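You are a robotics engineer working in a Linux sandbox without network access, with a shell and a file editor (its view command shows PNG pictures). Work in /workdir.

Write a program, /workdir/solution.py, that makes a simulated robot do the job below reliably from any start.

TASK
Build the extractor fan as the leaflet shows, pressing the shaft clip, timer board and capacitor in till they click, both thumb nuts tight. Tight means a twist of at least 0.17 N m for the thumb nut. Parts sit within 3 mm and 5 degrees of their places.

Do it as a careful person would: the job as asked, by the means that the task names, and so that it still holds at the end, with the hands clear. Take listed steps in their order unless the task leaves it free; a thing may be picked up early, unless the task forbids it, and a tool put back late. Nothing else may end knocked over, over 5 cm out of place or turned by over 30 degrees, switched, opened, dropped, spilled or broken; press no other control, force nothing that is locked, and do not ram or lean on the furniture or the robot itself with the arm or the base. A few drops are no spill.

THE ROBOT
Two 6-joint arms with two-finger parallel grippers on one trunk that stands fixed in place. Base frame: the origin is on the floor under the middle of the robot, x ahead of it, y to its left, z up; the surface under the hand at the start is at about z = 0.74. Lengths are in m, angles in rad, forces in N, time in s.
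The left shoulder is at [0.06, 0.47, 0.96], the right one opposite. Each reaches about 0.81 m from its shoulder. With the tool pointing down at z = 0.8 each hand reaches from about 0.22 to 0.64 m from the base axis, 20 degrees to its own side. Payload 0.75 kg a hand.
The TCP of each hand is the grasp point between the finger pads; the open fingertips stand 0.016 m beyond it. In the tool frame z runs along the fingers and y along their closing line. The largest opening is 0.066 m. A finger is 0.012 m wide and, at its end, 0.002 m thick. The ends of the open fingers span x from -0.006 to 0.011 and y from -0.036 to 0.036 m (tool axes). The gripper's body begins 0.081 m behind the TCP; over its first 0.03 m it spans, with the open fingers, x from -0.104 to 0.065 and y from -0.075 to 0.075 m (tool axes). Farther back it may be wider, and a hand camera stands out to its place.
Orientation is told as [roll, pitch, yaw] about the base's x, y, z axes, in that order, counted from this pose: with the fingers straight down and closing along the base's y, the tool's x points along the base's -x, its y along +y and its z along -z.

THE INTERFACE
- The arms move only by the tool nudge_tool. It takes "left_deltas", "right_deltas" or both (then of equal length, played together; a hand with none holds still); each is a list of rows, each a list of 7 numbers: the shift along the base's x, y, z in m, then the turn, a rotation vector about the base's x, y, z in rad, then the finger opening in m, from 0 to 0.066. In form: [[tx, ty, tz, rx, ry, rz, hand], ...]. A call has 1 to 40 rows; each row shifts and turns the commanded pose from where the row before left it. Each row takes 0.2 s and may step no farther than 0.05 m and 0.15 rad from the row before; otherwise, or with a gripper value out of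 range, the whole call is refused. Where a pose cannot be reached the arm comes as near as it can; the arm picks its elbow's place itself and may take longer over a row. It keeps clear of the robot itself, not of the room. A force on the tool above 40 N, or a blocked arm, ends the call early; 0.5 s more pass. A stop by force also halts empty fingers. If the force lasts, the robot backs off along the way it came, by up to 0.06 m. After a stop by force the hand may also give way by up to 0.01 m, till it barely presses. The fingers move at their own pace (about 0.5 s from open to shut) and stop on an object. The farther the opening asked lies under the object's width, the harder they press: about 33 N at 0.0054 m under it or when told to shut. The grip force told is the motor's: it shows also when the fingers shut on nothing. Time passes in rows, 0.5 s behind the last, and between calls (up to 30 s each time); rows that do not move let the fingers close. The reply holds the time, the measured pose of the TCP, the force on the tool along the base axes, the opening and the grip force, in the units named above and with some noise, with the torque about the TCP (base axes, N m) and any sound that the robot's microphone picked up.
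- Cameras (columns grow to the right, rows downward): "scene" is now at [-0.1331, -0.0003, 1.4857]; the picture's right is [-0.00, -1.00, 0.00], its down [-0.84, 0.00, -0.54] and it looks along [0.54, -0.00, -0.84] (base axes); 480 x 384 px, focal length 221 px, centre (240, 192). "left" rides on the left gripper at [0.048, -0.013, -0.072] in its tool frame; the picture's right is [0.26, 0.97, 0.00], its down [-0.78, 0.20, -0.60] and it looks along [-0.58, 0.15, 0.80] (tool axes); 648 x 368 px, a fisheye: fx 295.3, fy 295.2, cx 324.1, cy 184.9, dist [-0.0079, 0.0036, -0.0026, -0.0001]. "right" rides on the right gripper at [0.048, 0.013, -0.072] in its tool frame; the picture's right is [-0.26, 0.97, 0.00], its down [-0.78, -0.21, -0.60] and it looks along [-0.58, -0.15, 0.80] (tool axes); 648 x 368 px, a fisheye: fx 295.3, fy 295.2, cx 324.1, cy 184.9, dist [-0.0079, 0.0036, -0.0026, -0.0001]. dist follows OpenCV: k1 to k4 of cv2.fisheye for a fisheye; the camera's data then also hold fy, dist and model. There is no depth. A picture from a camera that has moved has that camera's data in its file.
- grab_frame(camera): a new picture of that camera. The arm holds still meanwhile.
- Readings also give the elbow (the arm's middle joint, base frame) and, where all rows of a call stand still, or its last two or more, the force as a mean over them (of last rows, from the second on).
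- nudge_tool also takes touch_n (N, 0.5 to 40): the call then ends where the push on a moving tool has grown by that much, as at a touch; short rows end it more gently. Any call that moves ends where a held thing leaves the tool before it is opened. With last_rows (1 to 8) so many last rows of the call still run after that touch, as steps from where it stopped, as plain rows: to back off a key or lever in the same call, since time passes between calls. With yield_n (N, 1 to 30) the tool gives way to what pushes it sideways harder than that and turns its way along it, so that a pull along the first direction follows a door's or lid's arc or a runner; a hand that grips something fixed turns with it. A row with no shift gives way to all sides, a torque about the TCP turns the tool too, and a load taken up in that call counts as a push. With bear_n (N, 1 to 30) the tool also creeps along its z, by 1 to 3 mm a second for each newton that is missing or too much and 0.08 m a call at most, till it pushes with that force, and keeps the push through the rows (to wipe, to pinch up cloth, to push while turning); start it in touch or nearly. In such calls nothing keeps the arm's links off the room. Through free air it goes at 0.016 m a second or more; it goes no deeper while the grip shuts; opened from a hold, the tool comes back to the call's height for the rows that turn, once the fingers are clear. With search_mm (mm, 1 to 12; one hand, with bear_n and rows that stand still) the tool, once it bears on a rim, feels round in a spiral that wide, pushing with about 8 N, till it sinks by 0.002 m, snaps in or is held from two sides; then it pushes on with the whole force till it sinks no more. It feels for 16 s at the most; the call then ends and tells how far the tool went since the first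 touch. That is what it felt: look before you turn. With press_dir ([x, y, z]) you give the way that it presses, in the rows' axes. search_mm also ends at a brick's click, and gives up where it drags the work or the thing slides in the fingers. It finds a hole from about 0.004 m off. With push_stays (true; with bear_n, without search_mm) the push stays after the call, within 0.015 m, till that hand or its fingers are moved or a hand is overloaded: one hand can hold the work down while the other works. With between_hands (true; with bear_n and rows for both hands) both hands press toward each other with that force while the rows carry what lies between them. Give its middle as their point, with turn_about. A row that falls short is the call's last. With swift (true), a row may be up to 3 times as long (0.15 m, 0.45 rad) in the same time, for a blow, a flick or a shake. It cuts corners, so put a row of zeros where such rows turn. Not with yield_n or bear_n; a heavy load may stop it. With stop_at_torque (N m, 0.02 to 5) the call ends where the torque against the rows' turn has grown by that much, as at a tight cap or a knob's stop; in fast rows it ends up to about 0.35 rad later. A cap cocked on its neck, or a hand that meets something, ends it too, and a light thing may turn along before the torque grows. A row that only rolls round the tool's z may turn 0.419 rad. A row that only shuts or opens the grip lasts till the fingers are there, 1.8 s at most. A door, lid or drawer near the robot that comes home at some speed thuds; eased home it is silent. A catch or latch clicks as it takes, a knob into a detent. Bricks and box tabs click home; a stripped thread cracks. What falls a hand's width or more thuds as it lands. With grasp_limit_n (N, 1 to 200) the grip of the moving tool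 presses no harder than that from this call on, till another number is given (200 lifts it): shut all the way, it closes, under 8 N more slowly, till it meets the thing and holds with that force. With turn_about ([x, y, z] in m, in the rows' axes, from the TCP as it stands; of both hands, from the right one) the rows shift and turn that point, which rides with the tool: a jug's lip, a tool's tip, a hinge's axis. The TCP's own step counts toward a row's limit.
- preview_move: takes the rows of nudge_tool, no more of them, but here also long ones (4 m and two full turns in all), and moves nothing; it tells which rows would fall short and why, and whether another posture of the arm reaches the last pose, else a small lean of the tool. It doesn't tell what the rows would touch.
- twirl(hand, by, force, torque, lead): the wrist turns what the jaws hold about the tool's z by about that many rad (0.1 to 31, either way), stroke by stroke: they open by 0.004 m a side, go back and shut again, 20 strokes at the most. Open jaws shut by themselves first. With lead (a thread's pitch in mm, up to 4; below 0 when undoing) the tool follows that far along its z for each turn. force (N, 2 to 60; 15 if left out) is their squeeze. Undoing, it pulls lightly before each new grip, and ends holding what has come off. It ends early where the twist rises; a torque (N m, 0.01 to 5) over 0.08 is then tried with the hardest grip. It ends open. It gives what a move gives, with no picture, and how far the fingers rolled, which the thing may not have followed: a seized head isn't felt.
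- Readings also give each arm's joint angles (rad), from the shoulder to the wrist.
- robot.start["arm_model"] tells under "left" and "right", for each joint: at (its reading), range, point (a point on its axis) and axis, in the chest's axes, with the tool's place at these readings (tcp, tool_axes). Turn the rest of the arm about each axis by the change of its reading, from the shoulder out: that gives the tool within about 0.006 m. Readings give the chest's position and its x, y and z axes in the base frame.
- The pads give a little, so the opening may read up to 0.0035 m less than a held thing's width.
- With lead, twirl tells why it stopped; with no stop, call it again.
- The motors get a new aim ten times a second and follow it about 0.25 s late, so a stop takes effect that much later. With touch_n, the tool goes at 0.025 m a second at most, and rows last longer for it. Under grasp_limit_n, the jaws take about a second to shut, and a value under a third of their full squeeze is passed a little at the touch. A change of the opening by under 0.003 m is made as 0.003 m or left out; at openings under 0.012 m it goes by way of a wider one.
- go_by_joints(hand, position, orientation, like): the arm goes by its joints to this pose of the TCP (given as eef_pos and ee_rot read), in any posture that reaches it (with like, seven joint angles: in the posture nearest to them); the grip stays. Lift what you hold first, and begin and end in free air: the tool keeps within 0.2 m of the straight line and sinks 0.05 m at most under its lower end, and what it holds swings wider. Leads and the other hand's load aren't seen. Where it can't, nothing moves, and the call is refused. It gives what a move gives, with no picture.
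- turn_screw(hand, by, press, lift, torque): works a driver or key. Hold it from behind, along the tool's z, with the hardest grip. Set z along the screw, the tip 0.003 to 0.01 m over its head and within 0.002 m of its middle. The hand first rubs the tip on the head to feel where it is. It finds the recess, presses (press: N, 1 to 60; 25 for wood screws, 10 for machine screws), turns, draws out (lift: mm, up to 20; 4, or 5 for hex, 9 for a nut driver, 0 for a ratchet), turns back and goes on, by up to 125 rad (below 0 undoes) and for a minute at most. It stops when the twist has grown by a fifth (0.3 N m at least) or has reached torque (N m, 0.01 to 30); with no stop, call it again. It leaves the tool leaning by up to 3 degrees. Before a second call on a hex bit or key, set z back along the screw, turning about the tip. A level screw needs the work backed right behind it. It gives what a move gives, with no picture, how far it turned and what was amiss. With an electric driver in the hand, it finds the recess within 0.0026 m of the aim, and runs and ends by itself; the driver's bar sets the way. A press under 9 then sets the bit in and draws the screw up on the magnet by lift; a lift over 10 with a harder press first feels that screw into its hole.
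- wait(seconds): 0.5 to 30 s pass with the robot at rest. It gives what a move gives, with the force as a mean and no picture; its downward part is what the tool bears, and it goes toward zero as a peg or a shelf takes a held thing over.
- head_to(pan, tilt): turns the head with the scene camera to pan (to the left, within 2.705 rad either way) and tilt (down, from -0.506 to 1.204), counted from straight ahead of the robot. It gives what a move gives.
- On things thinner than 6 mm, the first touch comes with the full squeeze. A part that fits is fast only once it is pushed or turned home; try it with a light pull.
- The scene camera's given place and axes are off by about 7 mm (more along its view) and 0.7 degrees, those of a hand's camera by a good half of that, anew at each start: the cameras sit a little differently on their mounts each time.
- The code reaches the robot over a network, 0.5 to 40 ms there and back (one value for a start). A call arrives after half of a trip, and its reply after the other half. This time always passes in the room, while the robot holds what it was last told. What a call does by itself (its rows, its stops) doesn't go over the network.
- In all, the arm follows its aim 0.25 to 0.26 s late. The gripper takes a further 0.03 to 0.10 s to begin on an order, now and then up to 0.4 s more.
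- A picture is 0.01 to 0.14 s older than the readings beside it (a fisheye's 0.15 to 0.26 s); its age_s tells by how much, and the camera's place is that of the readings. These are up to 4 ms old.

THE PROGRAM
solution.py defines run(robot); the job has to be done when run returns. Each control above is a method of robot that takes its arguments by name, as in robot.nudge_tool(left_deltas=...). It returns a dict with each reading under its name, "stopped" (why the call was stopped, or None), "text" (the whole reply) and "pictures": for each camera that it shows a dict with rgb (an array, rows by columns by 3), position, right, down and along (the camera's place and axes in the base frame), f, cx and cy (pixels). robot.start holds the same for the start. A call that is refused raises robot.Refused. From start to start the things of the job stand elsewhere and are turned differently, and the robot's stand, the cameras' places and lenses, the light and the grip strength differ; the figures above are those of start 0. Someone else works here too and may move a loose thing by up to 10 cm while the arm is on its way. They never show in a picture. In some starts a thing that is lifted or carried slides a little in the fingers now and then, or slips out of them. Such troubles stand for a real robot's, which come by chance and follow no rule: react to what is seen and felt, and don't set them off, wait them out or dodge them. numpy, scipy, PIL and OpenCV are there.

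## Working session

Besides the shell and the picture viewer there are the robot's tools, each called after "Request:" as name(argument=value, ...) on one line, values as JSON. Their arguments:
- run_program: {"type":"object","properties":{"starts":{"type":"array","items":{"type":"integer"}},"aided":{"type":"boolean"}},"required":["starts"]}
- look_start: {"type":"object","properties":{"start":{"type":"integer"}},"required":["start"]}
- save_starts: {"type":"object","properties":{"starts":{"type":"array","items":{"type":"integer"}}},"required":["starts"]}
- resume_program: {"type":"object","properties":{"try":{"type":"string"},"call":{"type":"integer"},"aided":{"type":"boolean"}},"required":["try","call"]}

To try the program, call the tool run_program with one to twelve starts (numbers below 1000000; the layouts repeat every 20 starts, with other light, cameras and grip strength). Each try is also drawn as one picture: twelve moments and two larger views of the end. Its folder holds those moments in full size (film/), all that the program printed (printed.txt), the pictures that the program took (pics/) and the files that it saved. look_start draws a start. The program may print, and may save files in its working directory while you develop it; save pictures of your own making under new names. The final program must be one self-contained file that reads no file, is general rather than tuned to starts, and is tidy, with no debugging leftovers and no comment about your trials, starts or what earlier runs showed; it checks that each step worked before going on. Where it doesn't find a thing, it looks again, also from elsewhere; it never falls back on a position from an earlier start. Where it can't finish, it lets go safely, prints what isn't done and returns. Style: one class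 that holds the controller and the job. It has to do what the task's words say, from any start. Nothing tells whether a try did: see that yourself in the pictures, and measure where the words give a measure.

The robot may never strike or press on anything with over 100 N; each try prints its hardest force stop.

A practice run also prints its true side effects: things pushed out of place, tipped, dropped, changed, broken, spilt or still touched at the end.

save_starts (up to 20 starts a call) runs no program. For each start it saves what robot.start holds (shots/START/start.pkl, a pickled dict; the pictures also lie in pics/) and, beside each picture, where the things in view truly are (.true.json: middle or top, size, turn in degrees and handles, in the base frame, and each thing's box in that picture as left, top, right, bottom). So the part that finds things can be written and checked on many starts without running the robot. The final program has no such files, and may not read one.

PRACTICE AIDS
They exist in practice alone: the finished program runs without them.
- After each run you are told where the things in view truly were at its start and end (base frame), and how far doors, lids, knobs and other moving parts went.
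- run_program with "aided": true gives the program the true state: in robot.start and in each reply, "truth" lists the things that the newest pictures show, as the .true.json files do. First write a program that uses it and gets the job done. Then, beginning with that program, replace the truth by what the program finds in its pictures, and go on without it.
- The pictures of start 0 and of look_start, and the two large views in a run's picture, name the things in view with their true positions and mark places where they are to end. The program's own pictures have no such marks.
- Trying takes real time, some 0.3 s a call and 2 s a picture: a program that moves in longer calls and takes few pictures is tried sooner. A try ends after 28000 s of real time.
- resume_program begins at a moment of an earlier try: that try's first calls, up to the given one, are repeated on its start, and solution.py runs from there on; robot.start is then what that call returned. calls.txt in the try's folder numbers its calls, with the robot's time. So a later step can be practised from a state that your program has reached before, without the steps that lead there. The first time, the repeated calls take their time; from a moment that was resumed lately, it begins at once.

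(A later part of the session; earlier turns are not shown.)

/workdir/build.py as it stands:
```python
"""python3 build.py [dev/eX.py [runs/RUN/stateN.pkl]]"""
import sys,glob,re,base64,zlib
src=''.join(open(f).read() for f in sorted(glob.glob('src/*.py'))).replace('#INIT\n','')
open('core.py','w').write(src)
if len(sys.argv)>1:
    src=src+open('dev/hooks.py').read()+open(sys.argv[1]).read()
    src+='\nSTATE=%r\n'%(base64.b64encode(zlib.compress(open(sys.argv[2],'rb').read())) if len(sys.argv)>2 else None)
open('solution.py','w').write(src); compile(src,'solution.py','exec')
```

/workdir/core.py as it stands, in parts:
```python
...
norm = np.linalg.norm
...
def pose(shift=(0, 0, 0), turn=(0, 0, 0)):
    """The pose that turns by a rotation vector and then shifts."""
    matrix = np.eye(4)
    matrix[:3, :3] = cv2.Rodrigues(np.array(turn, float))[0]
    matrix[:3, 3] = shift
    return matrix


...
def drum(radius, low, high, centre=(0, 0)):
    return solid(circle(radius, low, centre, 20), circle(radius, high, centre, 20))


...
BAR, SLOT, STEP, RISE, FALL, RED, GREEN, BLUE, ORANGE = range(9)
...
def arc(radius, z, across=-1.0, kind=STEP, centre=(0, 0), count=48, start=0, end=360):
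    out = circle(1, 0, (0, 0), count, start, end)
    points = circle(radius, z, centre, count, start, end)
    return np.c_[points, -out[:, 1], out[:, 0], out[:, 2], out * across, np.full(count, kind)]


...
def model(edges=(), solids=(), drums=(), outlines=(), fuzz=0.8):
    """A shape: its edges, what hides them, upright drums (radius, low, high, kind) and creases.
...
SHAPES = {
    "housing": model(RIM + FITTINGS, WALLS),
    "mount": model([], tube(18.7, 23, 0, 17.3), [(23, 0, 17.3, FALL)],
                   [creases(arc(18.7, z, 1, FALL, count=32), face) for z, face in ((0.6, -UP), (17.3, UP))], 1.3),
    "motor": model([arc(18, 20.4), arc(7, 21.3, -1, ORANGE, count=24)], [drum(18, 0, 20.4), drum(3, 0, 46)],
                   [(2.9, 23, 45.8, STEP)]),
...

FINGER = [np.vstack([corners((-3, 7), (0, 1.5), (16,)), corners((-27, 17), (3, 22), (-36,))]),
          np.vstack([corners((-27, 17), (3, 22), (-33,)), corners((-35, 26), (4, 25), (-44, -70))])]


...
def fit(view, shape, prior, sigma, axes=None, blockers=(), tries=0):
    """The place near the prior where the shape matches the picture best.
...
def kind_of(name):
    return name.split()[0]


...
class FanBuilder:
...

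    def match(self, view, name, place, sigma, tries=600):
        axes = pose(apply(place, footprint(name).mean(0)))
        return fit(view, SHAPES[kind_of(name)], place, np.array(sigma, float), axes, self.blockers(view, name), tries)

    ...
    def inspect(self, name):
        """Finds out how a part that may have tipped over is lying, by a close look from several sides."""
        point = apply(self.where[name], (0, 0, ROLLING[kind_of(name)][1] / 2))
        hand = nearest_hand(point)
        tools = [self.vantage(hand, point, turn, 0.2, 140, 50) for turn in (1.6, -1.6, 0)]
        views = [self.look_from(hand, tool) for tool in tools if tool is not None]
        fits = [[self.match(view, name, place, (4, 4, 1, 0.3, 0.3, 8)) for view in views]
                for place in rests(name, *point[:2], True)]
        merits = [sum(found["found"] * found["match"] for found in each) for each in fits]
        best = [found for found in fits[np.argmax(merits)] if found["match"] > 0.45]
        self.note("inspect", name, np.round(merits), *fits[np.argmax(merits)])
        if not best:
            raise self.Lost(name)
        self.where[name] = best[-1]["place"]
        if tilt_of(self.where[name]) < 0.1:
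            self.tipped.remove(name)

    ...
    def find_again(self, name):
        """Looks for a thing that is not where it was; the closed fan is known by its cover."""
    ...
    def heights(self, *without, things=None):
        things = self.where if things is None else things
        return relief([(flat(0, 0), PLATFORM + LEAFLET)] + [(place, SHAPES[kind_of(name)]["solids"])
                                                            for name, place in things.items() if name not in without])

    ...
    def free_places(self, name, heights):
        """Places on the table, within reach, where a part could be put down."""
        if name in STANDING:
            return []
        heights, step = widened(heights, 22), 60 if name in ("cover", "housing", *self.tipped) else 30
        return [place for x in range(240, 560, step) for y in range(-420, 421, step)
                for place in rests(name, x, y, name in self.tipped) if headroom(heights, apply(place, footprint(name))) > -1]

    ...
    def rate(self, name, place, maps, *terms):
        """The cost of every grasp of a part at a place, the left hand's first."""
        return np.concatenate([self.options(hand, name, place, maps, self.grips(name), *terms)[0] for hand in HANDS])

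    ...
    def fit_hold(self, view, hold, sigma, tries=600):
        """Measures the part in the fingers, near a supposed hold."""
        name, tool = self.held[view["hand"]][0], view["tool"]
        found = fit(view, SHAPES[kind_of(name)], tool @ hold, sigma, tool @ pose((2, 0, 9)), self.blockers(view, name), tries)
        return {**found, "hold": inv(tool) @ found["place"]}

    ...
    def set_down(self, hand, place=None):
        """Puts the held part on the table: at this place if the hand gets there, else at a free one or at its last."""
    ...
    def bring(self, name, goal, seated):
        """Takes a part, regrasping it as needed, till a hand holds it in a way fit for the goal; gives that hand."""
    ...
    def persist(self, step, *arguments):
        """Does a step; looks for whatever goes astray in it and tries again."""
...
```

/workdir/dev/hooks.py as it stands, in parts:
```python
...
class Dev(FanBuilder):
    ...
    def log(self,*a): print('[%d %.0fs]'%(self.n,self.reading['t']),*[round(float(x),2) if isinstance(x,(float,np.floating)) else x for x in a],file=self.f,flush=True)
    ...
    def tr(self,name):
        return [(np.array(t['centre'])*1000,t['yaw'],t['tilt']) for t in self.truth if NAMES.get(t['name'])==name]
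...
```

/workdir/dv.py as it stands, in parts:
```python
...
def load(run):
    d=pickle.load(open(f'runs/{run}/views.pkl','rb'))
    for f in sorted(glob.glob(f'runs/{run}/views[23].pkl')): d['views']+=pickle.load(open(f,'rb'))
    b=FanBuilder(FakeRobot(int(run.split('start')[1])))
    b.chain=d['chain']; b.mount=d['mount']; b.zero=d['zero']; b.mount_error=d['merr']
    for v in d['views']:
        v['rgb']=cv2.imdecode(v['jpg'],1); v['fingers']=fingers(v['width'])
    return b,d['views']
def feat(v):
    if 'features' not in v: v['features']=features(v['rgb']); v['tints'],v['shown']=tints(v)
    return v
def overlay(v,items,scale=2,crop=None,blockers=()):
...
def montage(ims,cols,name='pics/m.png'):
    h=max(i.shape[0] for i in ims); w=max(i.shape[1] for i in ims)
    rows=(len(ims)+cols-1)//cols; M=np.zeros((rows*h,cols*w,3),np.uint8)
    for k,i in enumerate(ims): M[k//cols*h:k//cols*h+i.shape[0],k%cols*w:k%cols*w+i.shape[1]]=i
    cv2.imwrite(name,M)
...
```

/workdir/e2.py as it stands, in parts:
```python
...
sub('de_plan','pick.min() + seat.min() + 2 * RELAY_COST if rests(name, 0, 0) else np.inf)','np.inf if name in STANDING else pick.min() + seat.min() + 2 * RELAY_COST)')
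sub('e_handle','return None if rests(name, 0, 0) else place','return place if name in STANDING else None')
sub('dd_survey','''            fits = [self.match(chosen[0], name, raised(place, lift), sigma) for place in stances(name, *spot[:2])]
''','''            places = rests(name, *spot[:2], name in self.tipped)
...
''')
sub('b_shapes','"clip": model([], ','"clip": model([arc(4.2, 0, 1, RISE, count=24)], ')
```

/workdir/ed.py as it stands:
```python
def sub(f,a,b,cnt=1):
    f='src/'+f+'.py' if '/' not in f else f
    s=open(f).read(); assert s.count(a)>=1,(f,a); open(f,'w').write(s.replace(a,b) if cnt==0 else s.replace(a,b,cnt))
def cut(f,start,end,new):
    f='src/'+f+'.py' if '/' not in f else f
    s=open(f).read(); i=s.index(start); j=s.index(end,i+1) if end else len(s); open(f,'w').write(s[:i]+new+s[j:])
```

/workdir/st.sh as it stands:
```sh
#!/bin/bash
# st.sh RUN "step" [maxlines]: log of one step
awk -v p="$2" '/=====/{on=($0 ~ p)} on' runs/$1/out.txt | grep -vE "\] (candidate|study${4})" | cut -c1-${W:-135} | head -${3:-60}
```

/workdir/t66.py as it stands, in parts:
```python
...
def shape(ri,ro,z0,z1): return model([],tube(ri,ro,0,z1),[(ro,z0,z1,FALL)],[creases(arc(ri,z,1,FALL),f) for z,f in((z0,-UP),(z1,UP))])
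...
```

```bash
cd /workdir && cut -c1-330 runs/042_start124/out.txt | grep -v candidate | head -90
```

```text
[64 168s] ===== nut 1
[64 168s] goal [473.94 296.5  752.  ] [0.87 0.5  0.  ] 4.14
[64 168s] route nut 1 left 5 5.87 [473.94 296.5  752.  ] True
[67 182s] spot nut 1 [-0.5   0.05 -0.89] [-0.04  0.03  0.  ] found 62 match 0.91
[71 185s] spot nut 1 [ 0.11 -0.14 -0.17] [-0.07  0.03  0.  ] found 57 match 0.84
[77 193s] grip nut 1 22.4 33.1 [ 0.4   0.1  -0.84 -0.   -0.   -0.  ]
[79 195s] hold nut 1 [-0.29  0.03 -0.54] [ 0.02 -0.69 -0.03] found 37 match 0.68 slid [ 0.44  0.04 -1.59] [ 0.04 -0.77 -0.05] found 37 match 0.69
[79 195s] inhand nut 1 below tcp 9.04 tilt 1 1.01 err [ 0.   0.  -0.8] w 22.4
[81 203s] hold nut 1 [0.26 0.01 0.44] [ 0.03  0.91 -0.03] found 16 match 0.29 slid [-0.03 -0.    0.01] [ 0.03  3.75 -0.04] found 22 match 0.41
[81 203s] inhand nut 1 below tcp 7.08 tilt 91 90.33 err [ 0.   0.  -0.5] w 22.4
[85 208s] lower [-0.66  0.37  3.08] [-3.34, 0.71, 0.67]
[86 210s] lower [0.44 0.18 2.27] [-4.25, 1.08, 2.95]
[87 211s] lower [ 0.45 -0.02  2.17] [-0.42, 0.67, 3.06]
[88 213s] lower [ 0.45 -0.02  2.17] [-0.98, 0.44, 3.32]
[96 233s] inspect nut 1 [ 9. 12. 43. 12. 10. 15.  9. 10. 24. 12. 12. 10.  6. 11.] [-1.59  1.04 -0.07] [-0.01  0.01  1.23] found 22 match 0.83 [-0.97  1.64 -0.1 ] [-0.01  0.02  0.66] found 22 match 0.32 [-1.69  1.61 -0.14] [-0.01  0.01 -0.36] found 22 match 0.79
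[96 233s] TRUE [(array([484.,   0., 747.]), -145.0, 0), (array([484., 297., 751.]), 120.0, 90)] [472.22 298.15 751.86] [ 0.87  0.49 -0.  ]
[96 233s] ===== clip
[96 233s] goal [305.07   2.92 747.4 ] [-0.87 -0.5   0.  ] inf
[96 233s] route clip left 2 12.07 [ 300. -120.  740.] False
[98 245s] spot clip [ 0.85 -1.38 -0.66] [ 0. -0.  0.] found 31 match 0.75
[102 248s] spot clip [ 0.7  -0.19 -0.53] [-0.01  0.01 -0.  ] found 36 match 0.88
[106 254s] grip clip 13.8 32.8 [-0.4   1.42  0.11 -0.   -0.    0.01]
[108 256s] hold clip [-0.59  0.06 -0.59] [-0.01 -0.05  0.01] found 11 match 0.53 slid [-0.99  0.16 -0.41] [-0.    2.32  0.  ] found 14 match 0.69
[108 256s] inhand clip below tcp 12.32 tilt 1 0.58 err [ 0.    0.   -1.09] w 13.8
[110 261s] hold clip [-0.09  0.18 -0.12] [-0.01 -0.01  0.  ] found 13 match 0.59 slid [-0.61  0.15  0.76] [-0.01  4.17  0.  ] found 18 match 0.78
[110 261s] inhand clip below tcp 15.03 tilt 0 0.55 err [0.   0.   0.99] w 13.6
[114 266s] lower [ 1.12 -0.58  8.54] [0.35, -0.84, -0.25]
[115 268s] lower [0.79 0.62 4.15] [-0.05, 0.17, 1.16]
[116 270s] lower [ 1.69 -1.6   4.19] [-0.68, 1.66, 2.17]
[117 271s] lower [ 0.9  -1.19  4.02] [0.27, 0.7, 6.79]
[119 274s] route clip right 6 7.71 [ 362.93 -125.07  747.4 ] False
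[122 288s] spot clip [ 1.34 -2.01  0.03] [-0.01  0.01 -0.  ] found 31 match 0.75
[126 292s] spot clip [ 0.01 -0.15  0.37] [-0.  0.  0.] found 30 match 0.72
[132 299s] grip clip 13.8 33.4 [ 0.06 -0.12 -0.37 -0.    0.    0.  ]
[134 302s] hold clip [-0.16 -0.11  0.  ] [-0.    0.08 -0.01] found 18 match 0.73 slid [-0.7  -0.07  0.57] [ 0.    8.56 -0.  ] found 21 match 0.87
[134 302s] inhand clip below tcp 11.63 tilt 0 0.23 err [0.   0.   0.11] w 13.8
[136 308s] hold clip [-0.35 -0.09 -0.16] [0.02 0.03 0.01] found 16 match 0.62 slid [-0.17 -0.07 -1.16] [0.01 3.01 0.  ] found 18 match 0.71
[136 308s] inhand clip below tcp 9.68 tilt 88 88.64 err [0.   0.   0.33] w 13.8
[139 312s] lower [-0.2  -0.02  5.4 ] [-0.79, -1.51, 1.11]
[140 313s] lower [-0.19 -0.01  5.2 ] [-2.21, -2.86, 3.83]
[141 315s] lower [-0.18  0.08  5.19] [-2.34, -4.19, 4.02]
[143 318s] route clip right 12 1.85 [305.07   2.92 747.4 ] True
[145 321s] spot clip [-0.18  0.77 -0.36] [-0.02 -0.01 -0.05] found 32 match 0.78
[148 324s] spot clip [ 0.14 -0.06 -0.3 ] [-0.01 -0.   -0.02] found 34 match 0.83
[153 330s] grip clip 13.8 32.7 [ 0.53  0.68 -0.04 -0.    0.   -0.  ]
[155 332s] hold clip [-0.09 -0.2  -0.03] [ 0.01 -0.09 -0.  ] found 15 match 0.75 slid [ 0.08 -0.18 -0.2 ] [ 0.01 -0.87 -0.  ] found 15 match 0.74
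[155 332s] inhand clip below tcp 11.55 tilt 90 90.01 err [ 0.    0.   -0.96] w 13.8
[157 336s] hold clip [-0.02 -0.27 -0.15] [ 0.02 -0.    0.01] found 16 match 0.78 slid [ 0.32 -0.15 -0.68] [ 0.01 -0.89  0.  ] found 15 match 0.74
[157 336s] inhand clip below tcp 11.76 tilt 89 89.13 err [ 0.   0.  -0.6] w 13.8
[161 342s] lower [-0.39 -0.92  3.71] [-1.12, -1.89, 0.77]
[162 343s] lower [ 0.12 -0.21  2.03] [-1.12, -2.65, 2.33]
[163 345s] lower [0.32 0.29 2.04] [-0.97, -2.08, 6.18]
[172 371s] inspect clip [44. 10. 57. 10. 11. 19.  9. 12. 80. 14. 11. 21.  8. 30.] [ 0.47  1.17 -0.4 ] [ 0.   -0.01  1.39] found 33 match 0.79 [-0.92  0.17 -0.3 ] [-0.    0.    0.24] found 45 match 0.70 [ 0.11  0.02 -0.03] [-0.01  0.02 -1.74] found 33 match 0.68
[172 371s] TRUE [(array([302.,  -2., 747.]), 120.0, 90)] [305.27   2.79 747.36] [-0.88 -0.47  0.  ]
[172 371s] ===== motor
[172 371s] goal [351.17 294.9  758.  ] [0.87 0.5  0.  ] 3.12
[172 371s] route motor left 5 4.79 [351.17 294.9  758.  ] True
[174 383s] spot motor [-0.31  1.28 -0.44] [ 0.05  0.01 -0.  ] found 59 match 0.66
[177 385s] spot motor [ 0.2  -0.41 -0.11] [ 0.06 -0.03 -0.  ] found 61 match 0.58
[183 393s] grip motor 4.8 32.7 [ 0.15 -0.4  -0.05  0.    0.    0.  ]
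[185 395s] hold motor [-0.11  0.   -0.22] [-0.07 -0.46  0.09] found 30 match 0.41 slid [-0.29  0.33  0.72] [-0.05 -1.87  0.06] found 41 match 0.56
[187 397s] hold again motor [-0.09  0.01 -0.11] [-0.05 -0.33  0.06] found 30 match 0.41 slid [-0.01  0.09  0.1 ] [ 0.02 -0.17 -0.02] found 40 match 0.55
[187 397s] SLID motor
[187 397s] inhand motor below tcp 17.63 tilt 0 1.83 err [ 0.    0.   -0.39] w 4.8
[189 404s] hold motor [-0.05 -0.02  0.03] [ 0.01  0.69 -0.01] found 31 match 0.42 slid [-0.27 -0.01  0.18] [ 0.02  1.44 -0.03] found 34 match 0.46
[189 404s] inhand motor below tcp 5.46 tilt 92 90.83 err [ 0.    0.   -0.91] w 4.8
[191 408s] lower [-0.16  0.49  4.75] [-1.97, 0.76, 0.13]
[192 409s] lower [-0.07  0.18  1.86] [-2.55, 1.52, 2.25]
[193 410s] lower [0.13 0.07 1.76] [-2.63, 2.22, 6.95]
[201 432s] inspect motor [10. 38. 70. 11.  9.  6.  5.  8. 31.  5.  6.  7. 13.] [-0.45  0.36 -0.09] [-0.    0.01  1.34] found 34 match 0.67 [-0.12  0.28 -0.22] [ 0.   -0.01 -0.04] found 59 match 0.56 [-0.56  0.17 -0.09] [-0.01  0.01 -1.53] found 27 match 0.52
[201 432s] TRUE [(array([376., 304., 758.]), -60.0, 90)] [350.31 295.6  757.91] [ 0.88  0.48 -0.  ]
[201 432s] ===== mount
[201 432s] goal [300.   128.65 763.  ] [-0. -1.  0.] 2.9
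[201 432s] route mount left 5 5.03 [300.   128.65 763.  ] True
[203 444s] spot mount [ 0.52  0.87 -1.18] [-0.19 -0.07  0.  ] found 66 match 0.66
[207 448s] spot mount [-0.07  0.32  0.09] [-0.09  0.08 -0.  ] found 64 match 0.66
[213 456s] grip mount 4.8 17.4 [-0.64  0.74 -0.51  0.   -0.    0.  ]
[215 458s] hold mount [-1.16  0.43 -0.67] [ 0.42 -2.8  -0.87] found 50 match 0.63 slid [-1.24  0.45 -1.15] [ 0.24 -2.94 -0.34] found 50 match 0.63
[215 458s] inhand mount below tcp 15.21 tilt 3 2.67 err [ 0.    0.   -1.27] w 4.8
[218 468s] hold mount [-0.7   0.67 -0.67] [ 2.03 -2.21 -2.44] found 50 match 0.64 slid [-0.73  0.6  -2.05] [ 1.1  -2.7  -1.32] found 46 match 0.58
[218 468s] inhand mount below tcp 4.2 tilt 91 91.11 err [ 0.    0.   -0.79] w 4.6
[222 474s] lower [ 0.68 -1.18  4.01] [-1.35, 3.74, 0.82]
[223 475s] lower [ 0.28 -0.79  3.12] [0.53, -0.89, 0.63]
[224 477s] lower [ 0.57 -0.39  2.23] [0.2, 0.45, 1.96]
[225 478s] lower [ 0.98 -0.18  1.72] [0.76, -1.67, 5.57]
[233 501s] inspect mount [  6.  17.   9.  63. 184. 182.   9.  16.   9.  57. 175. 173.   9.] [ 5.01 -2.44 -0.5 ] [0.08 0.01 8.93] found 75 match 0.84 [ 4.07 -3.63 -0.58] [-0.11 -0.01  8.64] found 77 match 0.78 [ 5.35 -3.06 -0.31] [-0.06 -0.    6.74] found 80 match 0.77
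[233 501s] TRUE [(array([308., 115., 763.]), -173.0, 90)] [306.37 108.35 762.7 ] [-0.12  0.99 -0.  ]
[233 501s] cpu 35.24
```

```bash
cd /workdir && cat > t84.py <<'E'
from dv import *
b,V=load('042_start124'); ims=[]
for k,v in enumerate(V):
    F=[f for f in v.get('fits',[])]
    if len(F)==3 and F[0][0]==F[2][0] and v['n'] in (96,172,201,233):
        for u,(n,T) in zip(V[k-2:k+1],F): ims.append(overlay(u,[(SHAPES[kind_of(n)],T)],3.5 if n in('clip','nut 1') else 2,(400,280)))
montage(ims,3)
E
python3 t84.py
```

```text
(no output)
```

View /workdir/pics/m.png

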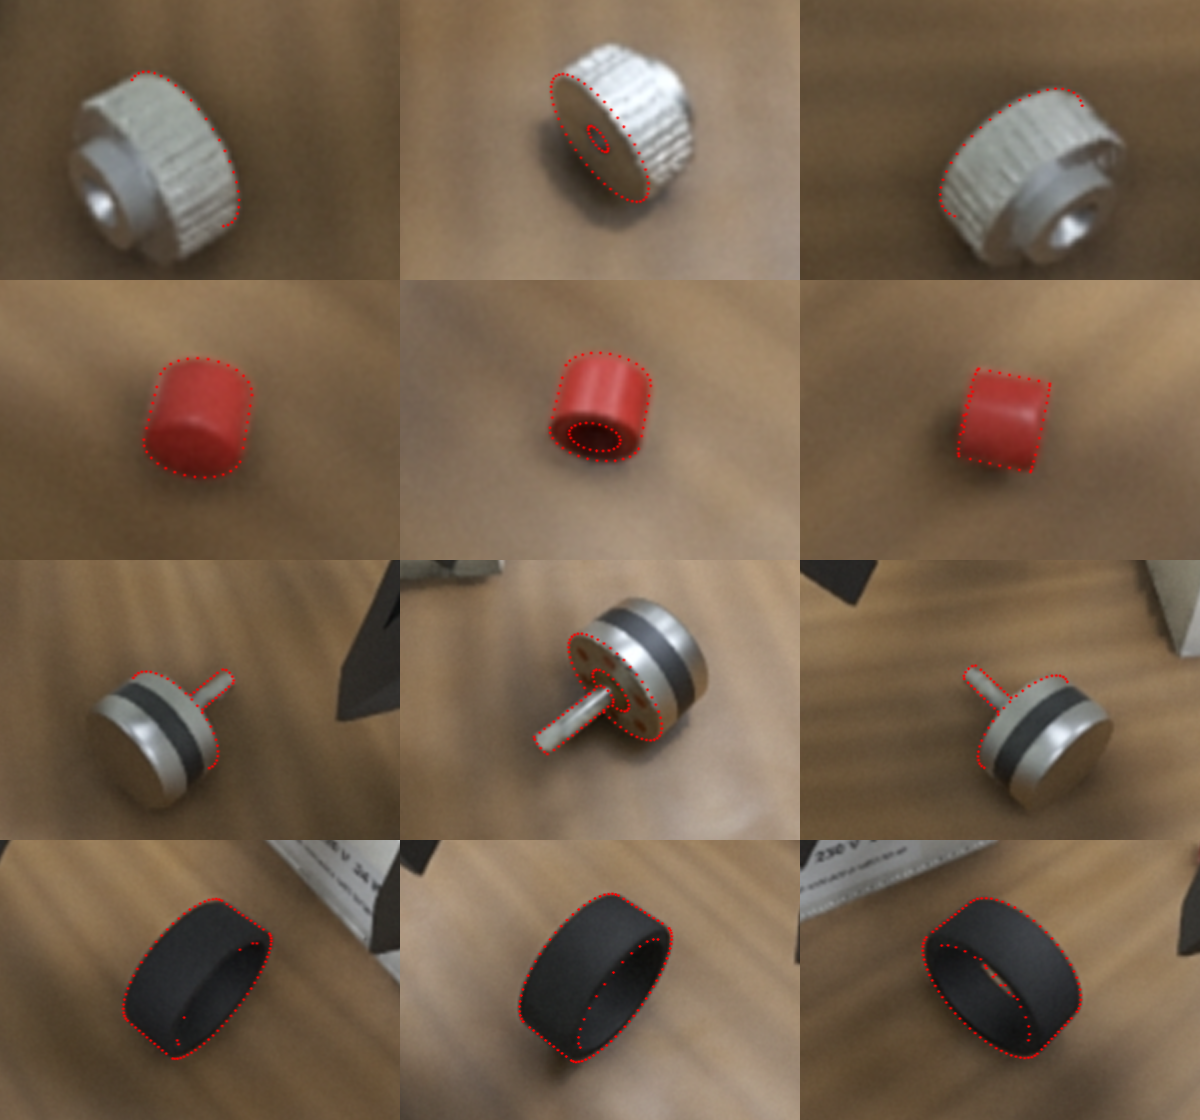

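```bash
cd /workdir && cat > t85.py <<'E'
from dv import *
D=[]
b,V=load('042_start124')
for k,v in enumerate(V):
    if v['n'] in(96,201): D+=[(feat(u),n,T) for u,(n,T) in zip(V[k-2:k+1],v['fits'])]
b,V=load('040_start123')
for v in V:
    if v['n'] in(879,883): D.append((feat(v),'nut',v['fits'][0][1]@pose((0,0,14),(np.pi,0,0))))
def nut(rb=6.5,z=4.5,rh=3.6): return model([arc(12.2,14),arc(12.2,z),arc(2.5,14,1,RISE,count=16),arc(rh,0,count=16),arc(rb,0,count=28)],[drum(12,z,14),drum(rb,0,z)])
def motor(a=7,c=13.5,z=0): return model([*[arc(18.1,q) for q in(z,a,c,20.4)]],[drum(18,0,20.4),drum(3,0,46)],[(2.9,23,45.8,STEP)])
def sc(S,k): return [fit(v,S,T,np.array((2,2,1,.3,.3,2.)),pose(T[:3,3]),tries=300) for v,n,T in D if kind_of(n)==k]
for kw in [dict(rb=r) for r in(6,6.5,7,7.5)]+[dict(z=r) for r in(3.5,4,4.5,5,5.5)]+[dict(rh=r) for r in(3,3.3,3.6,4)]: print(kw,[round(f['found']) for f in sc(nut(**kw),'nut')])
for kw in [dict(a=r) for r in(6,6.5,7,7.5)]+[dict(c=r) for r in(12.5,13,13.5,14)]+[dict(z=r) for r in(-.5,0,.5,1)]: print(kw,[round(f['found']) for f in sc(motor(**kw),'motor')])
ims=[]
for k,S in(('nut',nut(7,5)),('motor',motor())):
    for f,(v,n,T) in zip(sc(S,k),[d for d in D if kind_of(d[1])==k]): ims.append(overlay(v,[(S,f['place'])],3.5 if k=='nut' else 2,(300,280))); print(round(f['match'],2))
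montage(ims,4)
E
python3 t85.py
```

```text
{'rb': 6} [53, 55, 45, 53, 47]
{'rb': 6.5} [53, 58, 49, 53, 46]
{'rb': 7} [60, 62, 56, 53, 40]
{'rb': 7.5} [61, 64, 57, 71, 52]
{'z': 3.5} [59, 57, 57, 52, 52]
{'z': 4} [63, 61, 53, 54, 54]
{'z': 4.5} [53, 58, 49, 53, 46]
{'z': 5} [50, 53, 44, 38, 31]
{'z': 5.5} [51, 51, 43, 36, 29]
{'rh': 3} [54, 58, 45, 38, 29]
{'rh': 3.3} [54, 58, 49, 37, 36]
{'rh': 3.6} [53, 58, 49, 53, 46]
{'rh': 4} [54, 58, 52, 46, 43]
{'a': 6} [56, 91, 54]
{'a': 6.5} [67, 98, 63]
{'a': 7} [72, 95, 70]
{'a': 7.5} [71, 84, 68]
{'c': 12.5} [60, 76, 57]
{'c': 13} [62, 91, 56]
{'c': 13.5} [72, 95, 70]
{'c': 14} [77, 97, 71]
{'z': -0.5} [74, 91, 74]
{'z': 0} [72, 95, 70]
{'z': 0.5} [76, 104, 74]
{'z': 1} [76, 109, 70]
0.52
0.52
0.47
0.35
0.28
0.48
0.59
0.45
```

View /workdir/pics/m.png

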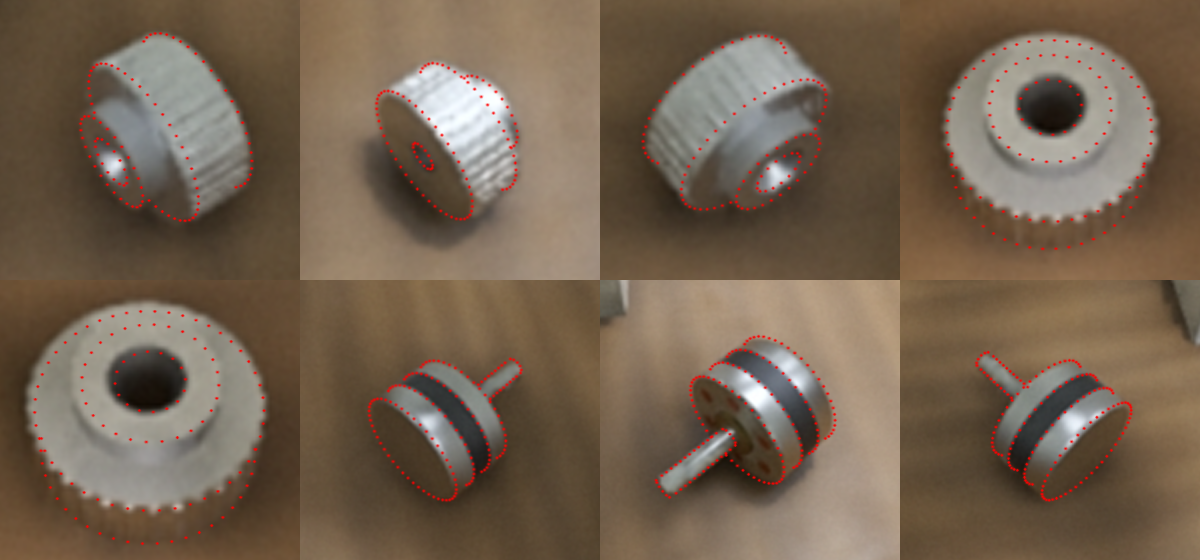

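```bash
cd /workdir && cat > e3.py <<'E'
from ed import *
sub('b_shapes','''}

FINGER = ''','''}
# Bare metal mirrors the table where it is upright, so other edges of it show once it has tipped over.
TIPPED_SHAPES = {
    **SHAPES,
    "motor": model([arc(18.1, z) for z in (0.7, 6.8, 13.9, 20.4)], SHAPES["motor"]["solids"], SHAPES["motor"]["drums"], [], 1.0),
    "nut": model([arc(12.2, 14), arc(12.2, 3.8), arc(7.5, 0, count=28), arc(3.6, 0, count=16), arc(2.5, 14, 1, RISE, count=16)],
                 [drum(12, 3.8, 14), drum(7.5, 0, 3.8)], [], [], 1.0),
}

FINGER = ''')
sub('dd_survey','''    def match(self, view, name, place, sigma, tries=600):
''','''    def shape(self, name):
        return (TIPPED_SHAPES if name in self.tipped else SHAPES)[kind_of(name)]

    def match(self, view, name, place, sigma, tries=600):
''')
sub('dd_survey','return fit(view, SHAPES[kind_of(name)], place','return fit(view, self.shape(name), place')
sub('e_handle','fit(view, SHAPES[kind_of(name)], tool @ hold','fit(view, self.shape(name), tool @ hold')
sub('dd_survey','if found["match"] > 0.45]\n','if found["match"] > 0.4]\n')
E
PYTHONPATH=. python3 e3.py; cat > dev/e61.py <<'E'
def experiment(b):
    """right lying parts; turn nut and clip on their heads first"""
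    for n in ('mount','motor','nut 1','clip'):
        b.log('=====',n)
        try:
            b.find_again(n)
            for up in (-1,1) if n in('nut 1','clip') else (1,):
                P=[p for p in b.free_places(n,b.heights(n)) if p[2,2]*up>0.9 and 290<p[0,3]<490]
                maps=b.maps(n); r0=b.rate(n,b.where[n],maps); c=[min((r0+b.rate(n,p,maps)).min(),50)+norm(p[:2,3]-b.where[n][:2,3])/300 for p in P]; goal=P[int(np.argmin(c))]; b.log('goal',goal[:3,3],goal[:3,2],min(c))
                b.persist(lambda: b.set_down(b.bring(n,goal,False),goal))
                b.persist(b.inspect,n)
                b.log('TRUE',b.tr(kind_of(n)),b.where[n][:3,3],b.where[n][:3,2])
                if up<0: b.find_again(n)
        except b.Failed as e: b.log('FAILED',repr(e))
E
python3 build.py dev/e61.py runs/042_start124/state233.pkl
```

```text
(no output)
```

Request:
resume_program(try="042_start124", call=233, aided=true)

```text
start 124: the program ran to its end; ended at 1366 s after 355 calls; force stops 0; side effects: none; picture: runs/043_start124/film.png
truly, at the start (base frame, m): fan housing middle [0.468, 0.135, 0.782], turned -99.0 degrees; draught flap middle [0.444, -0.092, 0.781], turned -80.0 degrees; rubber motor mount middle [0.561, 0.4, 0.748], turned -88.0 degrees; fan motor middle [0.444, 0.346, 0.763], turned -174.0 degrees; blue impeller middle [0.36, 0.479, 0.75], turned -27.0 degrees; grey inlet ring middle [0.67, 0.18, 0.747], turned -167.0 degrees; round lint filter middle [0.367, -0.24, 0.747], turned -122.0 degrees; grille cover middle [0.636, -0.203, 0.76], turned 81.0 degrees; timer board middle [0.485, -0.085, 0.779], turned -170.0 degrees; capacitor middle [0.621, -0.04, 0.752], turned 25.0 degrees; thumb nut middle [0.484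, 0.0, 0.747], turned -145.0 degrees; thumb nut middle [0.47, 0.433, 0.747], turned 31.0 degrees; yellow brush barrel middle [0.378, -1.042, 0.769], turned -90.0 degrees
truly, at the end (base frame, m):
```

```bash
cd /workdir && grep -vE "candidate|lower| hold " runs/043_start124/out.txt | sed -E 's/\[[-0-9. ]+\] \[[-0-9. ]+\] found/f/g' | tr -s ' ' | cut -c1-190 | head -150
```

```text
[233 502s] ===== mount
[235 504s] found again mount [-1.59 16.42 -0.23]
[235 504s] goal [300. 120. 740.] [0. 0. 1.] 50.02
[241 524s] inspect mount [ 7. 10. 15. 9. 176. 176. 8. 10. 14. 60. 170. 169. 7.] f 73 match 0.81 f 74 match 0.74 f 80 match 0.77
[241 524s] route mount left 12 7.94 [475.68 352.51 763. ] False
[243 533s] spot mount f 75 match 0.76
[245 535s] spot mount f 73 match 0.74
[249 543s] grip mount 24.0 13.9 [-0.33 0.36 0.42 0. -0. 0. ]
[251 545s] inhand mount below tcp 12.39 tilt 90 89.95 err [0. 0. 0.31] w 24.0
[253 551s] inhand mount below tcp 11.98 tilt 91 89.81 err [ 0. 0. -0.1] w 24.0
[266 583s] inspect mount [ 14. 5. 122. 153. 83. 10. 15. 7. 107. 133. 76. 11. 16.] f 69 match 0.69 f 75 match 0.70 f 68 match 0.77
[266 583s] route mount left 6 5.45 [300. 120. 740.] True
[268 597s] spot mount f 62 match 0.66
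[271 600s] spot mount f 81 match 0.71
[274 606s] grip mount 24.0 13.5 [ 1.16 1.08 -0.03 -0. 0. 0.01]
[276 608s] inhand mount below tcp 7.53 tilt 90 90.0 err [ 0. 0. -0.83] w 24.0
[278 616s] inhand mount below tcp 7.93 tilt 179 0.63 err [ 0. 0. -1.54] w 24.0
[291 645s] inspect mount [148. 10. 12. 12. 10. 10. 8. 9. 13. 12. 9. 10. 9.] f 70 match 0.62 f 87 match 0.76 f 66 match 0.58
[291 645s] TRUE [(array([304., 118., 781.]), -105.0, 180)] [300.62 121.44 738.54] [ 0. -0. 1.]
[291 645s] ===== motor
[293 653s] found again motor [ 1.15 -0.69 -0.02]
[293 653s] goal [420. 300. 740.] [0. 0. 1.] 3.34
[299 677s] inspect motor [ 25. 162. 173. 47. 20. 21. 20. 39. 106. 38. 20. 19. 17.] f 81 match 0.58 f 115 match 0.71 f 79 match 0.56
[299 677s] route motor left 5 4.72 [420. 300. 740.] True
[301 690s] spot motor f 115 match 0.71
[303 691s] spot motor f 114 match 0.70
[308 698s] grip motor 4.8 33.3 [ 0.54 0.44 0.03 -0.01 0. 0. ]
[310 700s] inhand motor below tcp 33.06 tilt 90 90.33 err [ 0. 0. 26.93] w 4.8
[312 708s] inhand motor below tcp 46.59 tilt 90 0.28 err [ 0. 0. 29.02] w 4.8
[326 742s] inspect motor [253. 22. 24. 21. 24. 21. 19. 20. 23. 21. 22. 21. 19.] f 111 match 0.71 f 121 match 0.78 f 112 match 0.72
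[326 742s] TRUE [(array([376., 303., 758.]), -60.0, 90)] [422.34 299.78 739.09] [-0. 0. 1.]
[326 742s] ===== nut 1
[328 752s] found again nut 1 [0.33 0.18 0.1 ]
[328 752s] goal [480. 300. 754.] [ 0. -0. -1.] 50.03
[334 783s] inspect nut 1 [ 26. 32. 146. 31. 26. 29. 28. 30. 72. 31. 32. 46. 31. 40.] f 74 match 0.68 f 71 match 0.68 f 71 match 0.65
[334 783s] route nut 1 left 13 6.99 [483.5 306.06 752. ] False
[336 795s] spot nut 1 f 71 match 0.64
[340 799s] spot nut 1 f 73 match 0.67
[346 806s] grip nut 1 22.8 33.2 [-0.34 -0.31 0.36 0. -0. 0. ]
[348 809s] inhand nut 1 below tcp 40.94 tilt 90 90.1 err [ 0. 0. 28.47] w 22.8
[350 815s] inhand nut 1 below tcp 38.12 tilt 90 90.13 err [ 0. 0. 25.74] w 22.8
[364 849s] inspect nut 1 [ 31. 28. 30. 52. 30. 25. 32. 30. 34. 163. 36. 27. 39. 41.] f 76 match 0.74 f 88 match 0.79 f 64 match 0.59
[364 849s] route nut 1 left 19 4.96 [480. 300. 754.] True
[366 864s] spot nut 1 f 83 match 0.71
[370 868s] spot nut 1 f 78 match 0.67
[374 873s] grip nut 1 22.8 32.9 [-0.06 0.25 0.54 0. -0. -0. ]
[376 875s] inhand nut 1 below tcp 37.64 tilt 90 89.74 err [ 0. 0. 28.98] w 22.8
[378 883s] inhand nut 1 below tcp 29.94 tilt 90 179.25 err [ 0. 0. 20.89] w 22.8
[390 909s] inspect nut 1 [ 92. 27. 31. 37. 30. 37. 39. 35. 29. 29. 30. 35. 29. 172.] f 82 match 0.69 f 83 match 0.70 f 83 match 0.70
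[390 909s] TRUE [(array([484., 0., 747.]), -145.0, 0), (array([484., 297., 751.]), 120.0, 90)] [479.58 299.32 754.25] [-0. 0. -1.]
[392 918s] found again nut 1 [ -0.87 0.16 -14.39]
[392 918s] goal [480. 300. 740.] [0. 0. 1.] 0.01
[398 944s] inspect nut 1 [ 89. 34. 32. 35. 25. 35. 31. 29. 29. 26. 32. 32. 35. 173.] f 87 match 0.73 f 85 match 0.71 f 77 match 0.64
[398 944s] route nut 1 left 19 10.76 [540. 413. 752.] False
[400 957s] spot nut 1 f 77 match 0.67
[404 961s] spot nut 1 f 72 match 0.63
[410 968s] grip nut 1 22.0 32.7 [ 0.5 0.16 -0.65 -0. 0. 0. ]
[412 970s] inhand nut 1 below tcp 36.5 tilt 90 179.7 err [ 0. 0. 25.6] w 22.0
[414 975s] inhand nut 1 below tcp 36.17 tilt 90 90.35 err [ 0. 0. 26.76] w 22.0
[425 999s] inspect nut 1 [ 31. 40. 35. 67. 154. 73. 33. 37. 23. 30. 78. 32. 28. 44.] f 83 match 0.74 f 73 match 0.73 f 66 match 0.60
[425 999s] route nut 1 left 6 5.22 [480. 300. 740.] True
[427 1013s] spot nut 1 f 59 match 0.65
[430 1016s] spot nut 1 f 54 match 0.61
[436 1024s] grip nut 1 22.8 32.5 [ 0.36 -0.76 0.67 0. -0. -0. ]
[438 1026s] inhand nut 1 below tcp 36.58 tilt 90 90.07 err [ 0. 0. 28.48] w 22.8
[440 1032s] inhand nut 1 below tcp 28.67 tilt 90 1.04 err [ 0. 0. 19.75] w 22.8
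[454 1062s] inspect nut 1 [183. 35. 29. 39. 29. 29. 35. 39. 31. 34. 34. 31. 35. 80.] f 80 match 0.87 f 73 match 0.80 f 71 match 0.78
[454 1062s] TRUE [(array([484., 0., 747.]), -145.0, 0), (array([484., 297., 751.]), 120.0, 90)] [478.4 300.14 740.31] [-0. 0. 1.]
[454 1062s] ===== clip
[457 1077s] found again clip [-7.86 2.46 0.02]
[457 1077s] goal [300. 0. 751.7] [ 0. -0. -1.] 50.02
[463 1096s] inspect clip [13. 7. 50. 8. 9. 23. 5. 8. 65. 8. 9. 26. 6. 10.] f 36 match 0.55 f 31 match 0.76 f 30 match 0.72
[463 1096s] route clip right 12 7.79 [ 302.93 -114.93 747.4 ] False
[465 1105s] spot clip f 34 match 0.82
[469 1109s] spot clip f 35 match 0.85
[475 1116s] grip clip 13.8 32.9 [-0.16 0.03 0.52 -0. 0. 0. ]
[479 1120s] SLID clip
[479 1120s] inhand clip below tcp 69.26 tilt 90 88.15 err [ 0. 0. 56.61] w 13.8
[481 1124s] inhand clip below tcp 39.62 tilt 90 89.89 err [ 0. 0. 26.82] w 13.8
[493 1150s] inspect clip [19. 7. 8. 56. 8. 6. 20. 8. 8. 74. 8. 7. 18. 15.] f 36 match 0.77 f 40 match 0.62 f 29 match 0.72
[493 1150s] route clip right 16 5.68 [300. 0. 751.7] True
[495 1160s] spot clip f 41 match 0.63
[499 1163s] spot clip f 35 match 0.54
[505 1171s] grip clip 14.0 33.2 [-0.45 -0.95 -0.6 0. 0. 0. ]
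[509 1175s] SLID clip
[509 1175s] inhand clip below tcp 66.03 tilt 90 97.54 err [ 0. 0. 56.72] w 14.0
[513 1182s] SLID clip
[513 1182s] inhand clip below tcp 63.66 tilt 90 173.33 err [ 0. 0. 50.35] w 14.0
[527 1217s] inspect clip [ 81. 19. 34. 28. 16. 28. 22. 20. 33. 25. 16. 20. 24. 125.] f 50 match 0.77 f 53 match 0.82 f 53 match 0.82
[527 1217s] TRUE [(array([301., -2., 747.]), 119.0, 90)] [303.14 -0.8 751.81] [ 0. -0. -1.]
[530 1231s] found again clip [-0.21 -0.05 -0.12]
[530 1231s] goal [300. 0. 740.] [0. 0. 1.] 50.01
[536 1250s] inspect clip [ 87. 16. 19. 21. 17. 23. 29. 18. 17. 20. 14. 25. 28. 129.] f 55 match 0.85 f 53 match 0.81 f 51 match 0.78
[536 1250s] route clip right 16 12.16 [ 357.07 -114.93 747.4 ] False
[538 1262s] spot clip f 50 match 0.77
[540 1264s] spot clip f 50 match 0.77
[544 1269s] grip clip 13.6 32.6 [-0. 0.28 -0.57 0. -0.01 0. ]
[546 1271s] inhand clip below tcp 41.49 tilt 90 179.78 err [ 0. 0. 29.14] w 13.6
[548 1275s] inhand clip below tcp 30.95 tilt 90 90.74 err [ 0. 0. 21.8] w 13.6
[560 1301s] inspect clip [27. 11. 21. 8. 9. 52. 9. 8. 22. 8. 13. 64. 13. 20.] f 34 match 0.82 f 33 match 0.50 f 30 match 0.68
[560 1301s] route clip right 9 5.95 [300. 0. 740.] True
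[562 1313s] spot clip f 25 match 0.61
[564 1314s] spot clip f 23 match 0.56
[567 1318s] grip clip 13.6 33.4 [-0.2 0.14 -0.24 0. 0. -0. ]
[571 1322s] SLID clip
[571 1322s] inhand clip below tcp 71.02 tilt 90 85.18 err [ 0. 0. 63.] w 13.6
[573 1330s] inhand clip below tcp 33.29 tilt 90 0.82 err [ 0. 0. 21.05] w 13.6
[588 1366s] inspect clip [59. 20. 33. 31. 17. 26. 24. 21. 31. 29. 18. 23. 26. 37.] f 28 match 0.68 f 31 match 0.76 f 26 match 0.62
[588 1366s] TRUE [(array([301., -2., 747.]), 119.0, 90)] [301.29 -0.77 739.93] [0. 0. 1.]
[588 1366s] cpu 165.51
```

View /workdir/runs/043_start124/film.png

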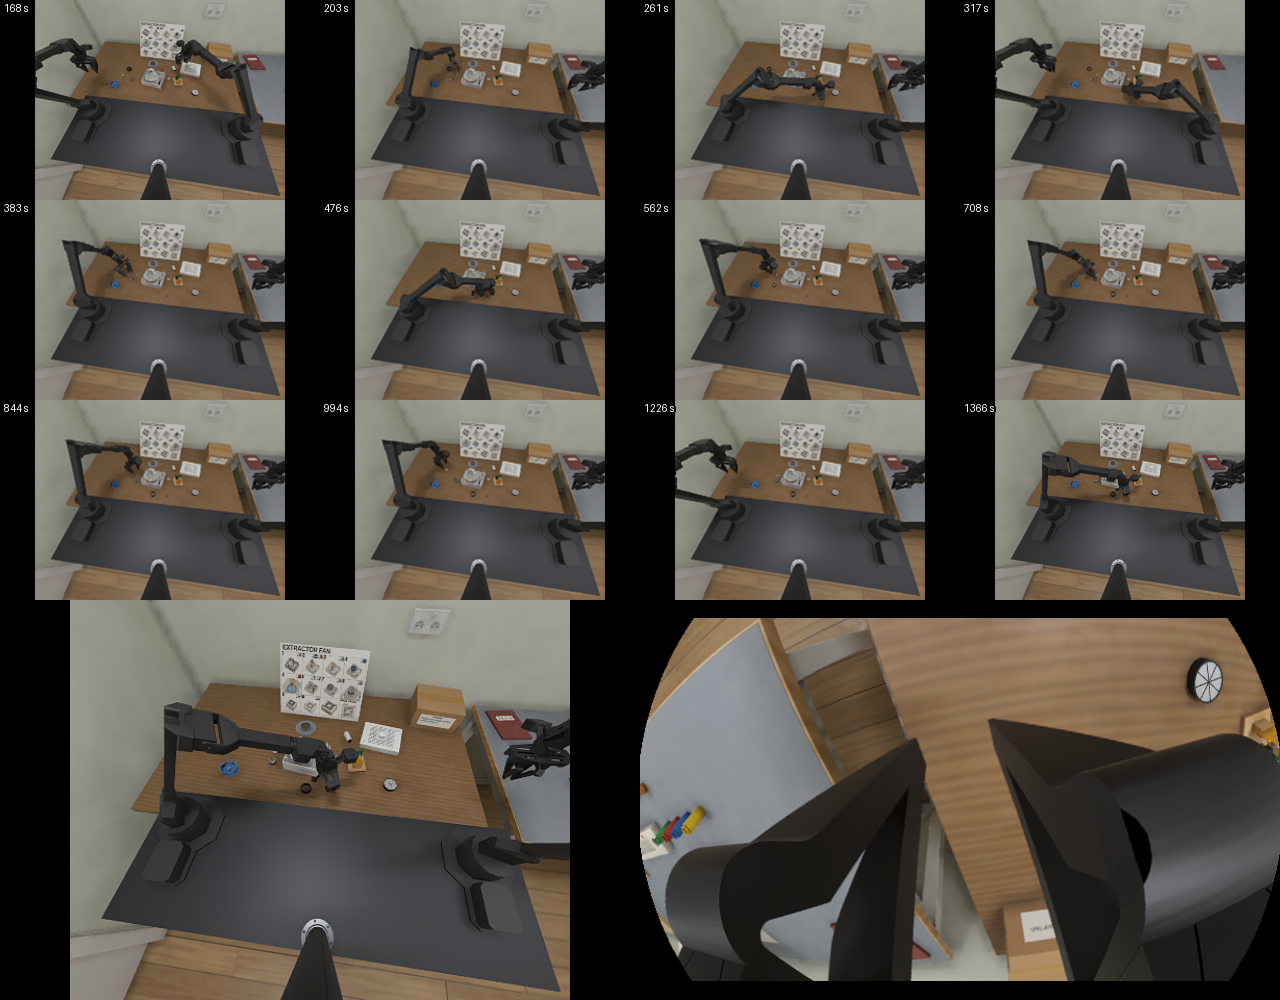

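```bash
cd /workdir && for r in 122 125 128 135; do W=200 ./st.sh 040_start$r "install clip" 100 | grep -E -B3 -A1 "SLID" | tr -s ' '; done; cat t65.py
```

```text
[382 650s] grip clip 13.9 33.0 [-0.85 -0.46 0.09 0. -0. -0. ]
[384 652s] hold clip [0.14 0.01 0.28] [ 0. -0.02 0. ] found 11 match 0.53 slid [-0.46 0.07 1.3 ] [-0.02 -4.14 0. ] found 19 match 0.93
[386 654s] hold again clip [0.14 0.02 0.31] [ 0. -0.03 0. ] found 12 match 0.55 slid [ 0.07 -0.03 -0.03] [ 0. 0.08 -0. ] found 19 match 0.94
[386 654s] SLID clip
[386 654s] inhand clip below tcp 11.12 tilt 0 3.97 err [ 0. 0. -2.61] w 13.9
[390 669s] grip clip 13.4 32.9 [-0.23 0.15 -0.14 0. -0. 0. ]
[392 671s] hold clip [-0.03 -0.06 0.14] [-0. -0.05 -0. ] found 9 match 0.46 slid [-0.48 -0.09 1.1 ] [ 0.02 -2.61 -0. ] found 17 match 0.83
[394 673s] hold again clip [ 0.03 -0.14 0.19] [ 0. -0.02 -0. ] found 9 match 0.43 slid [-0.01 0.02 0.04] [-0.01 -0.02 -0. ] found 17 match 0.84
[394 673s] SLID clip
[394 673s] inhand clip below tcp 11.82 tilt 0 2.32 err [ 0. 0. -1.96] w 13.4
[355 629s] grip clip 13.5 32.4 [ 0.46 -0.48 -0.21 0. 0. 0. ]
[357 631s] hold clip [-0.05 0.13 -0.16] [-0.01 -0. -0. ] found 6 match 0.29 slid [ 1.71 0.54 -1.88] [-0.04 -6.52 -0.01] found 15 match 0.75
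[359 633s] hold again clip [-0.06 0.14 -0.19] [-0.01 0. -0. ] found 6 match 0.29 slid [-0.08 0.24 0.06] [-0.02 -0.13 0. ] found 16 match 0.78
[359 633s] SLID clip
[359 633s] inhand clip below tcp 12.73 tilt 0 6.82 err [0. 0. 1.9] w 13.5
[385 653s] grip clip 14.1 23.1 [ 0.87 -0.82 -0.61 0. 0. 0.01]
[387 655s] hold clip [-0.06 -0.07 0.01] [ 0.01 -0.03 0. ] found 10 match 0.52 slid [-0.17 0.12 1.65] [-0.02 -4.27 -0. ] found 18 match 0.90
[389 657s] hold again clip [-0.08 -0.08 -0.03] [ 0.03 -0.07 0. ] found 11 match 0.53 slid [-0.03 0.03 0.1 ] [-0.01 -0.06 -0. ] found 18 match 0.92
[389 657s] SLID clip
[389 657s] inhand clip below tcp 12.57 tilt 1 3.87 err [ 0. 0. -2.2] w 14.1
from ds import *
ims=[]; part=sys.argv[1]
for run in sys.argv[2:]:
    b,V=load(run)
    for v in V:
        F=[T for n,T in v.get('fits',[]) if n==part]
        if not F or 'where' not in v: continue
        b.where=v['where']; b.held=v['held']; b.fitted=v.get("fitted",[]); n=part
        if b.held[v["hand"]] and part=="mount": continue
        feat(v); f=b.match(v,n,F[0],(2,2,1,.3,.3,1),0)
        if f['match']<0.15: continue
        e=visible_edges(v,SHAPES[kind_of(n)],f['place'],b.blockers(v,n)); _,_,off,w=find_edges(v,e,2.5); own=apply(inv(f['place']),e[:,:3]); r=norm(own[:,:2],axis=1).round(); z=np.where(np.abs(e[:,5])>.5,-1,own[:,2].round())
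        print(run[9:],v['n'],round(f['match'],2),[(int(a),int(c),int(((r==a)&(z==c)).sum()),round(float(np.median(off[(r==a)&(z==c)])),1),round(float(w[(r==a)&(z==c)].mean()),1)) for a,c in sorted(set(zip(r,z)))])
        ims.append(overlay(v,[(SHAPES[kind_of(n)],f['place'])],2,(270,270)))
montage(ims[:15],5)
```

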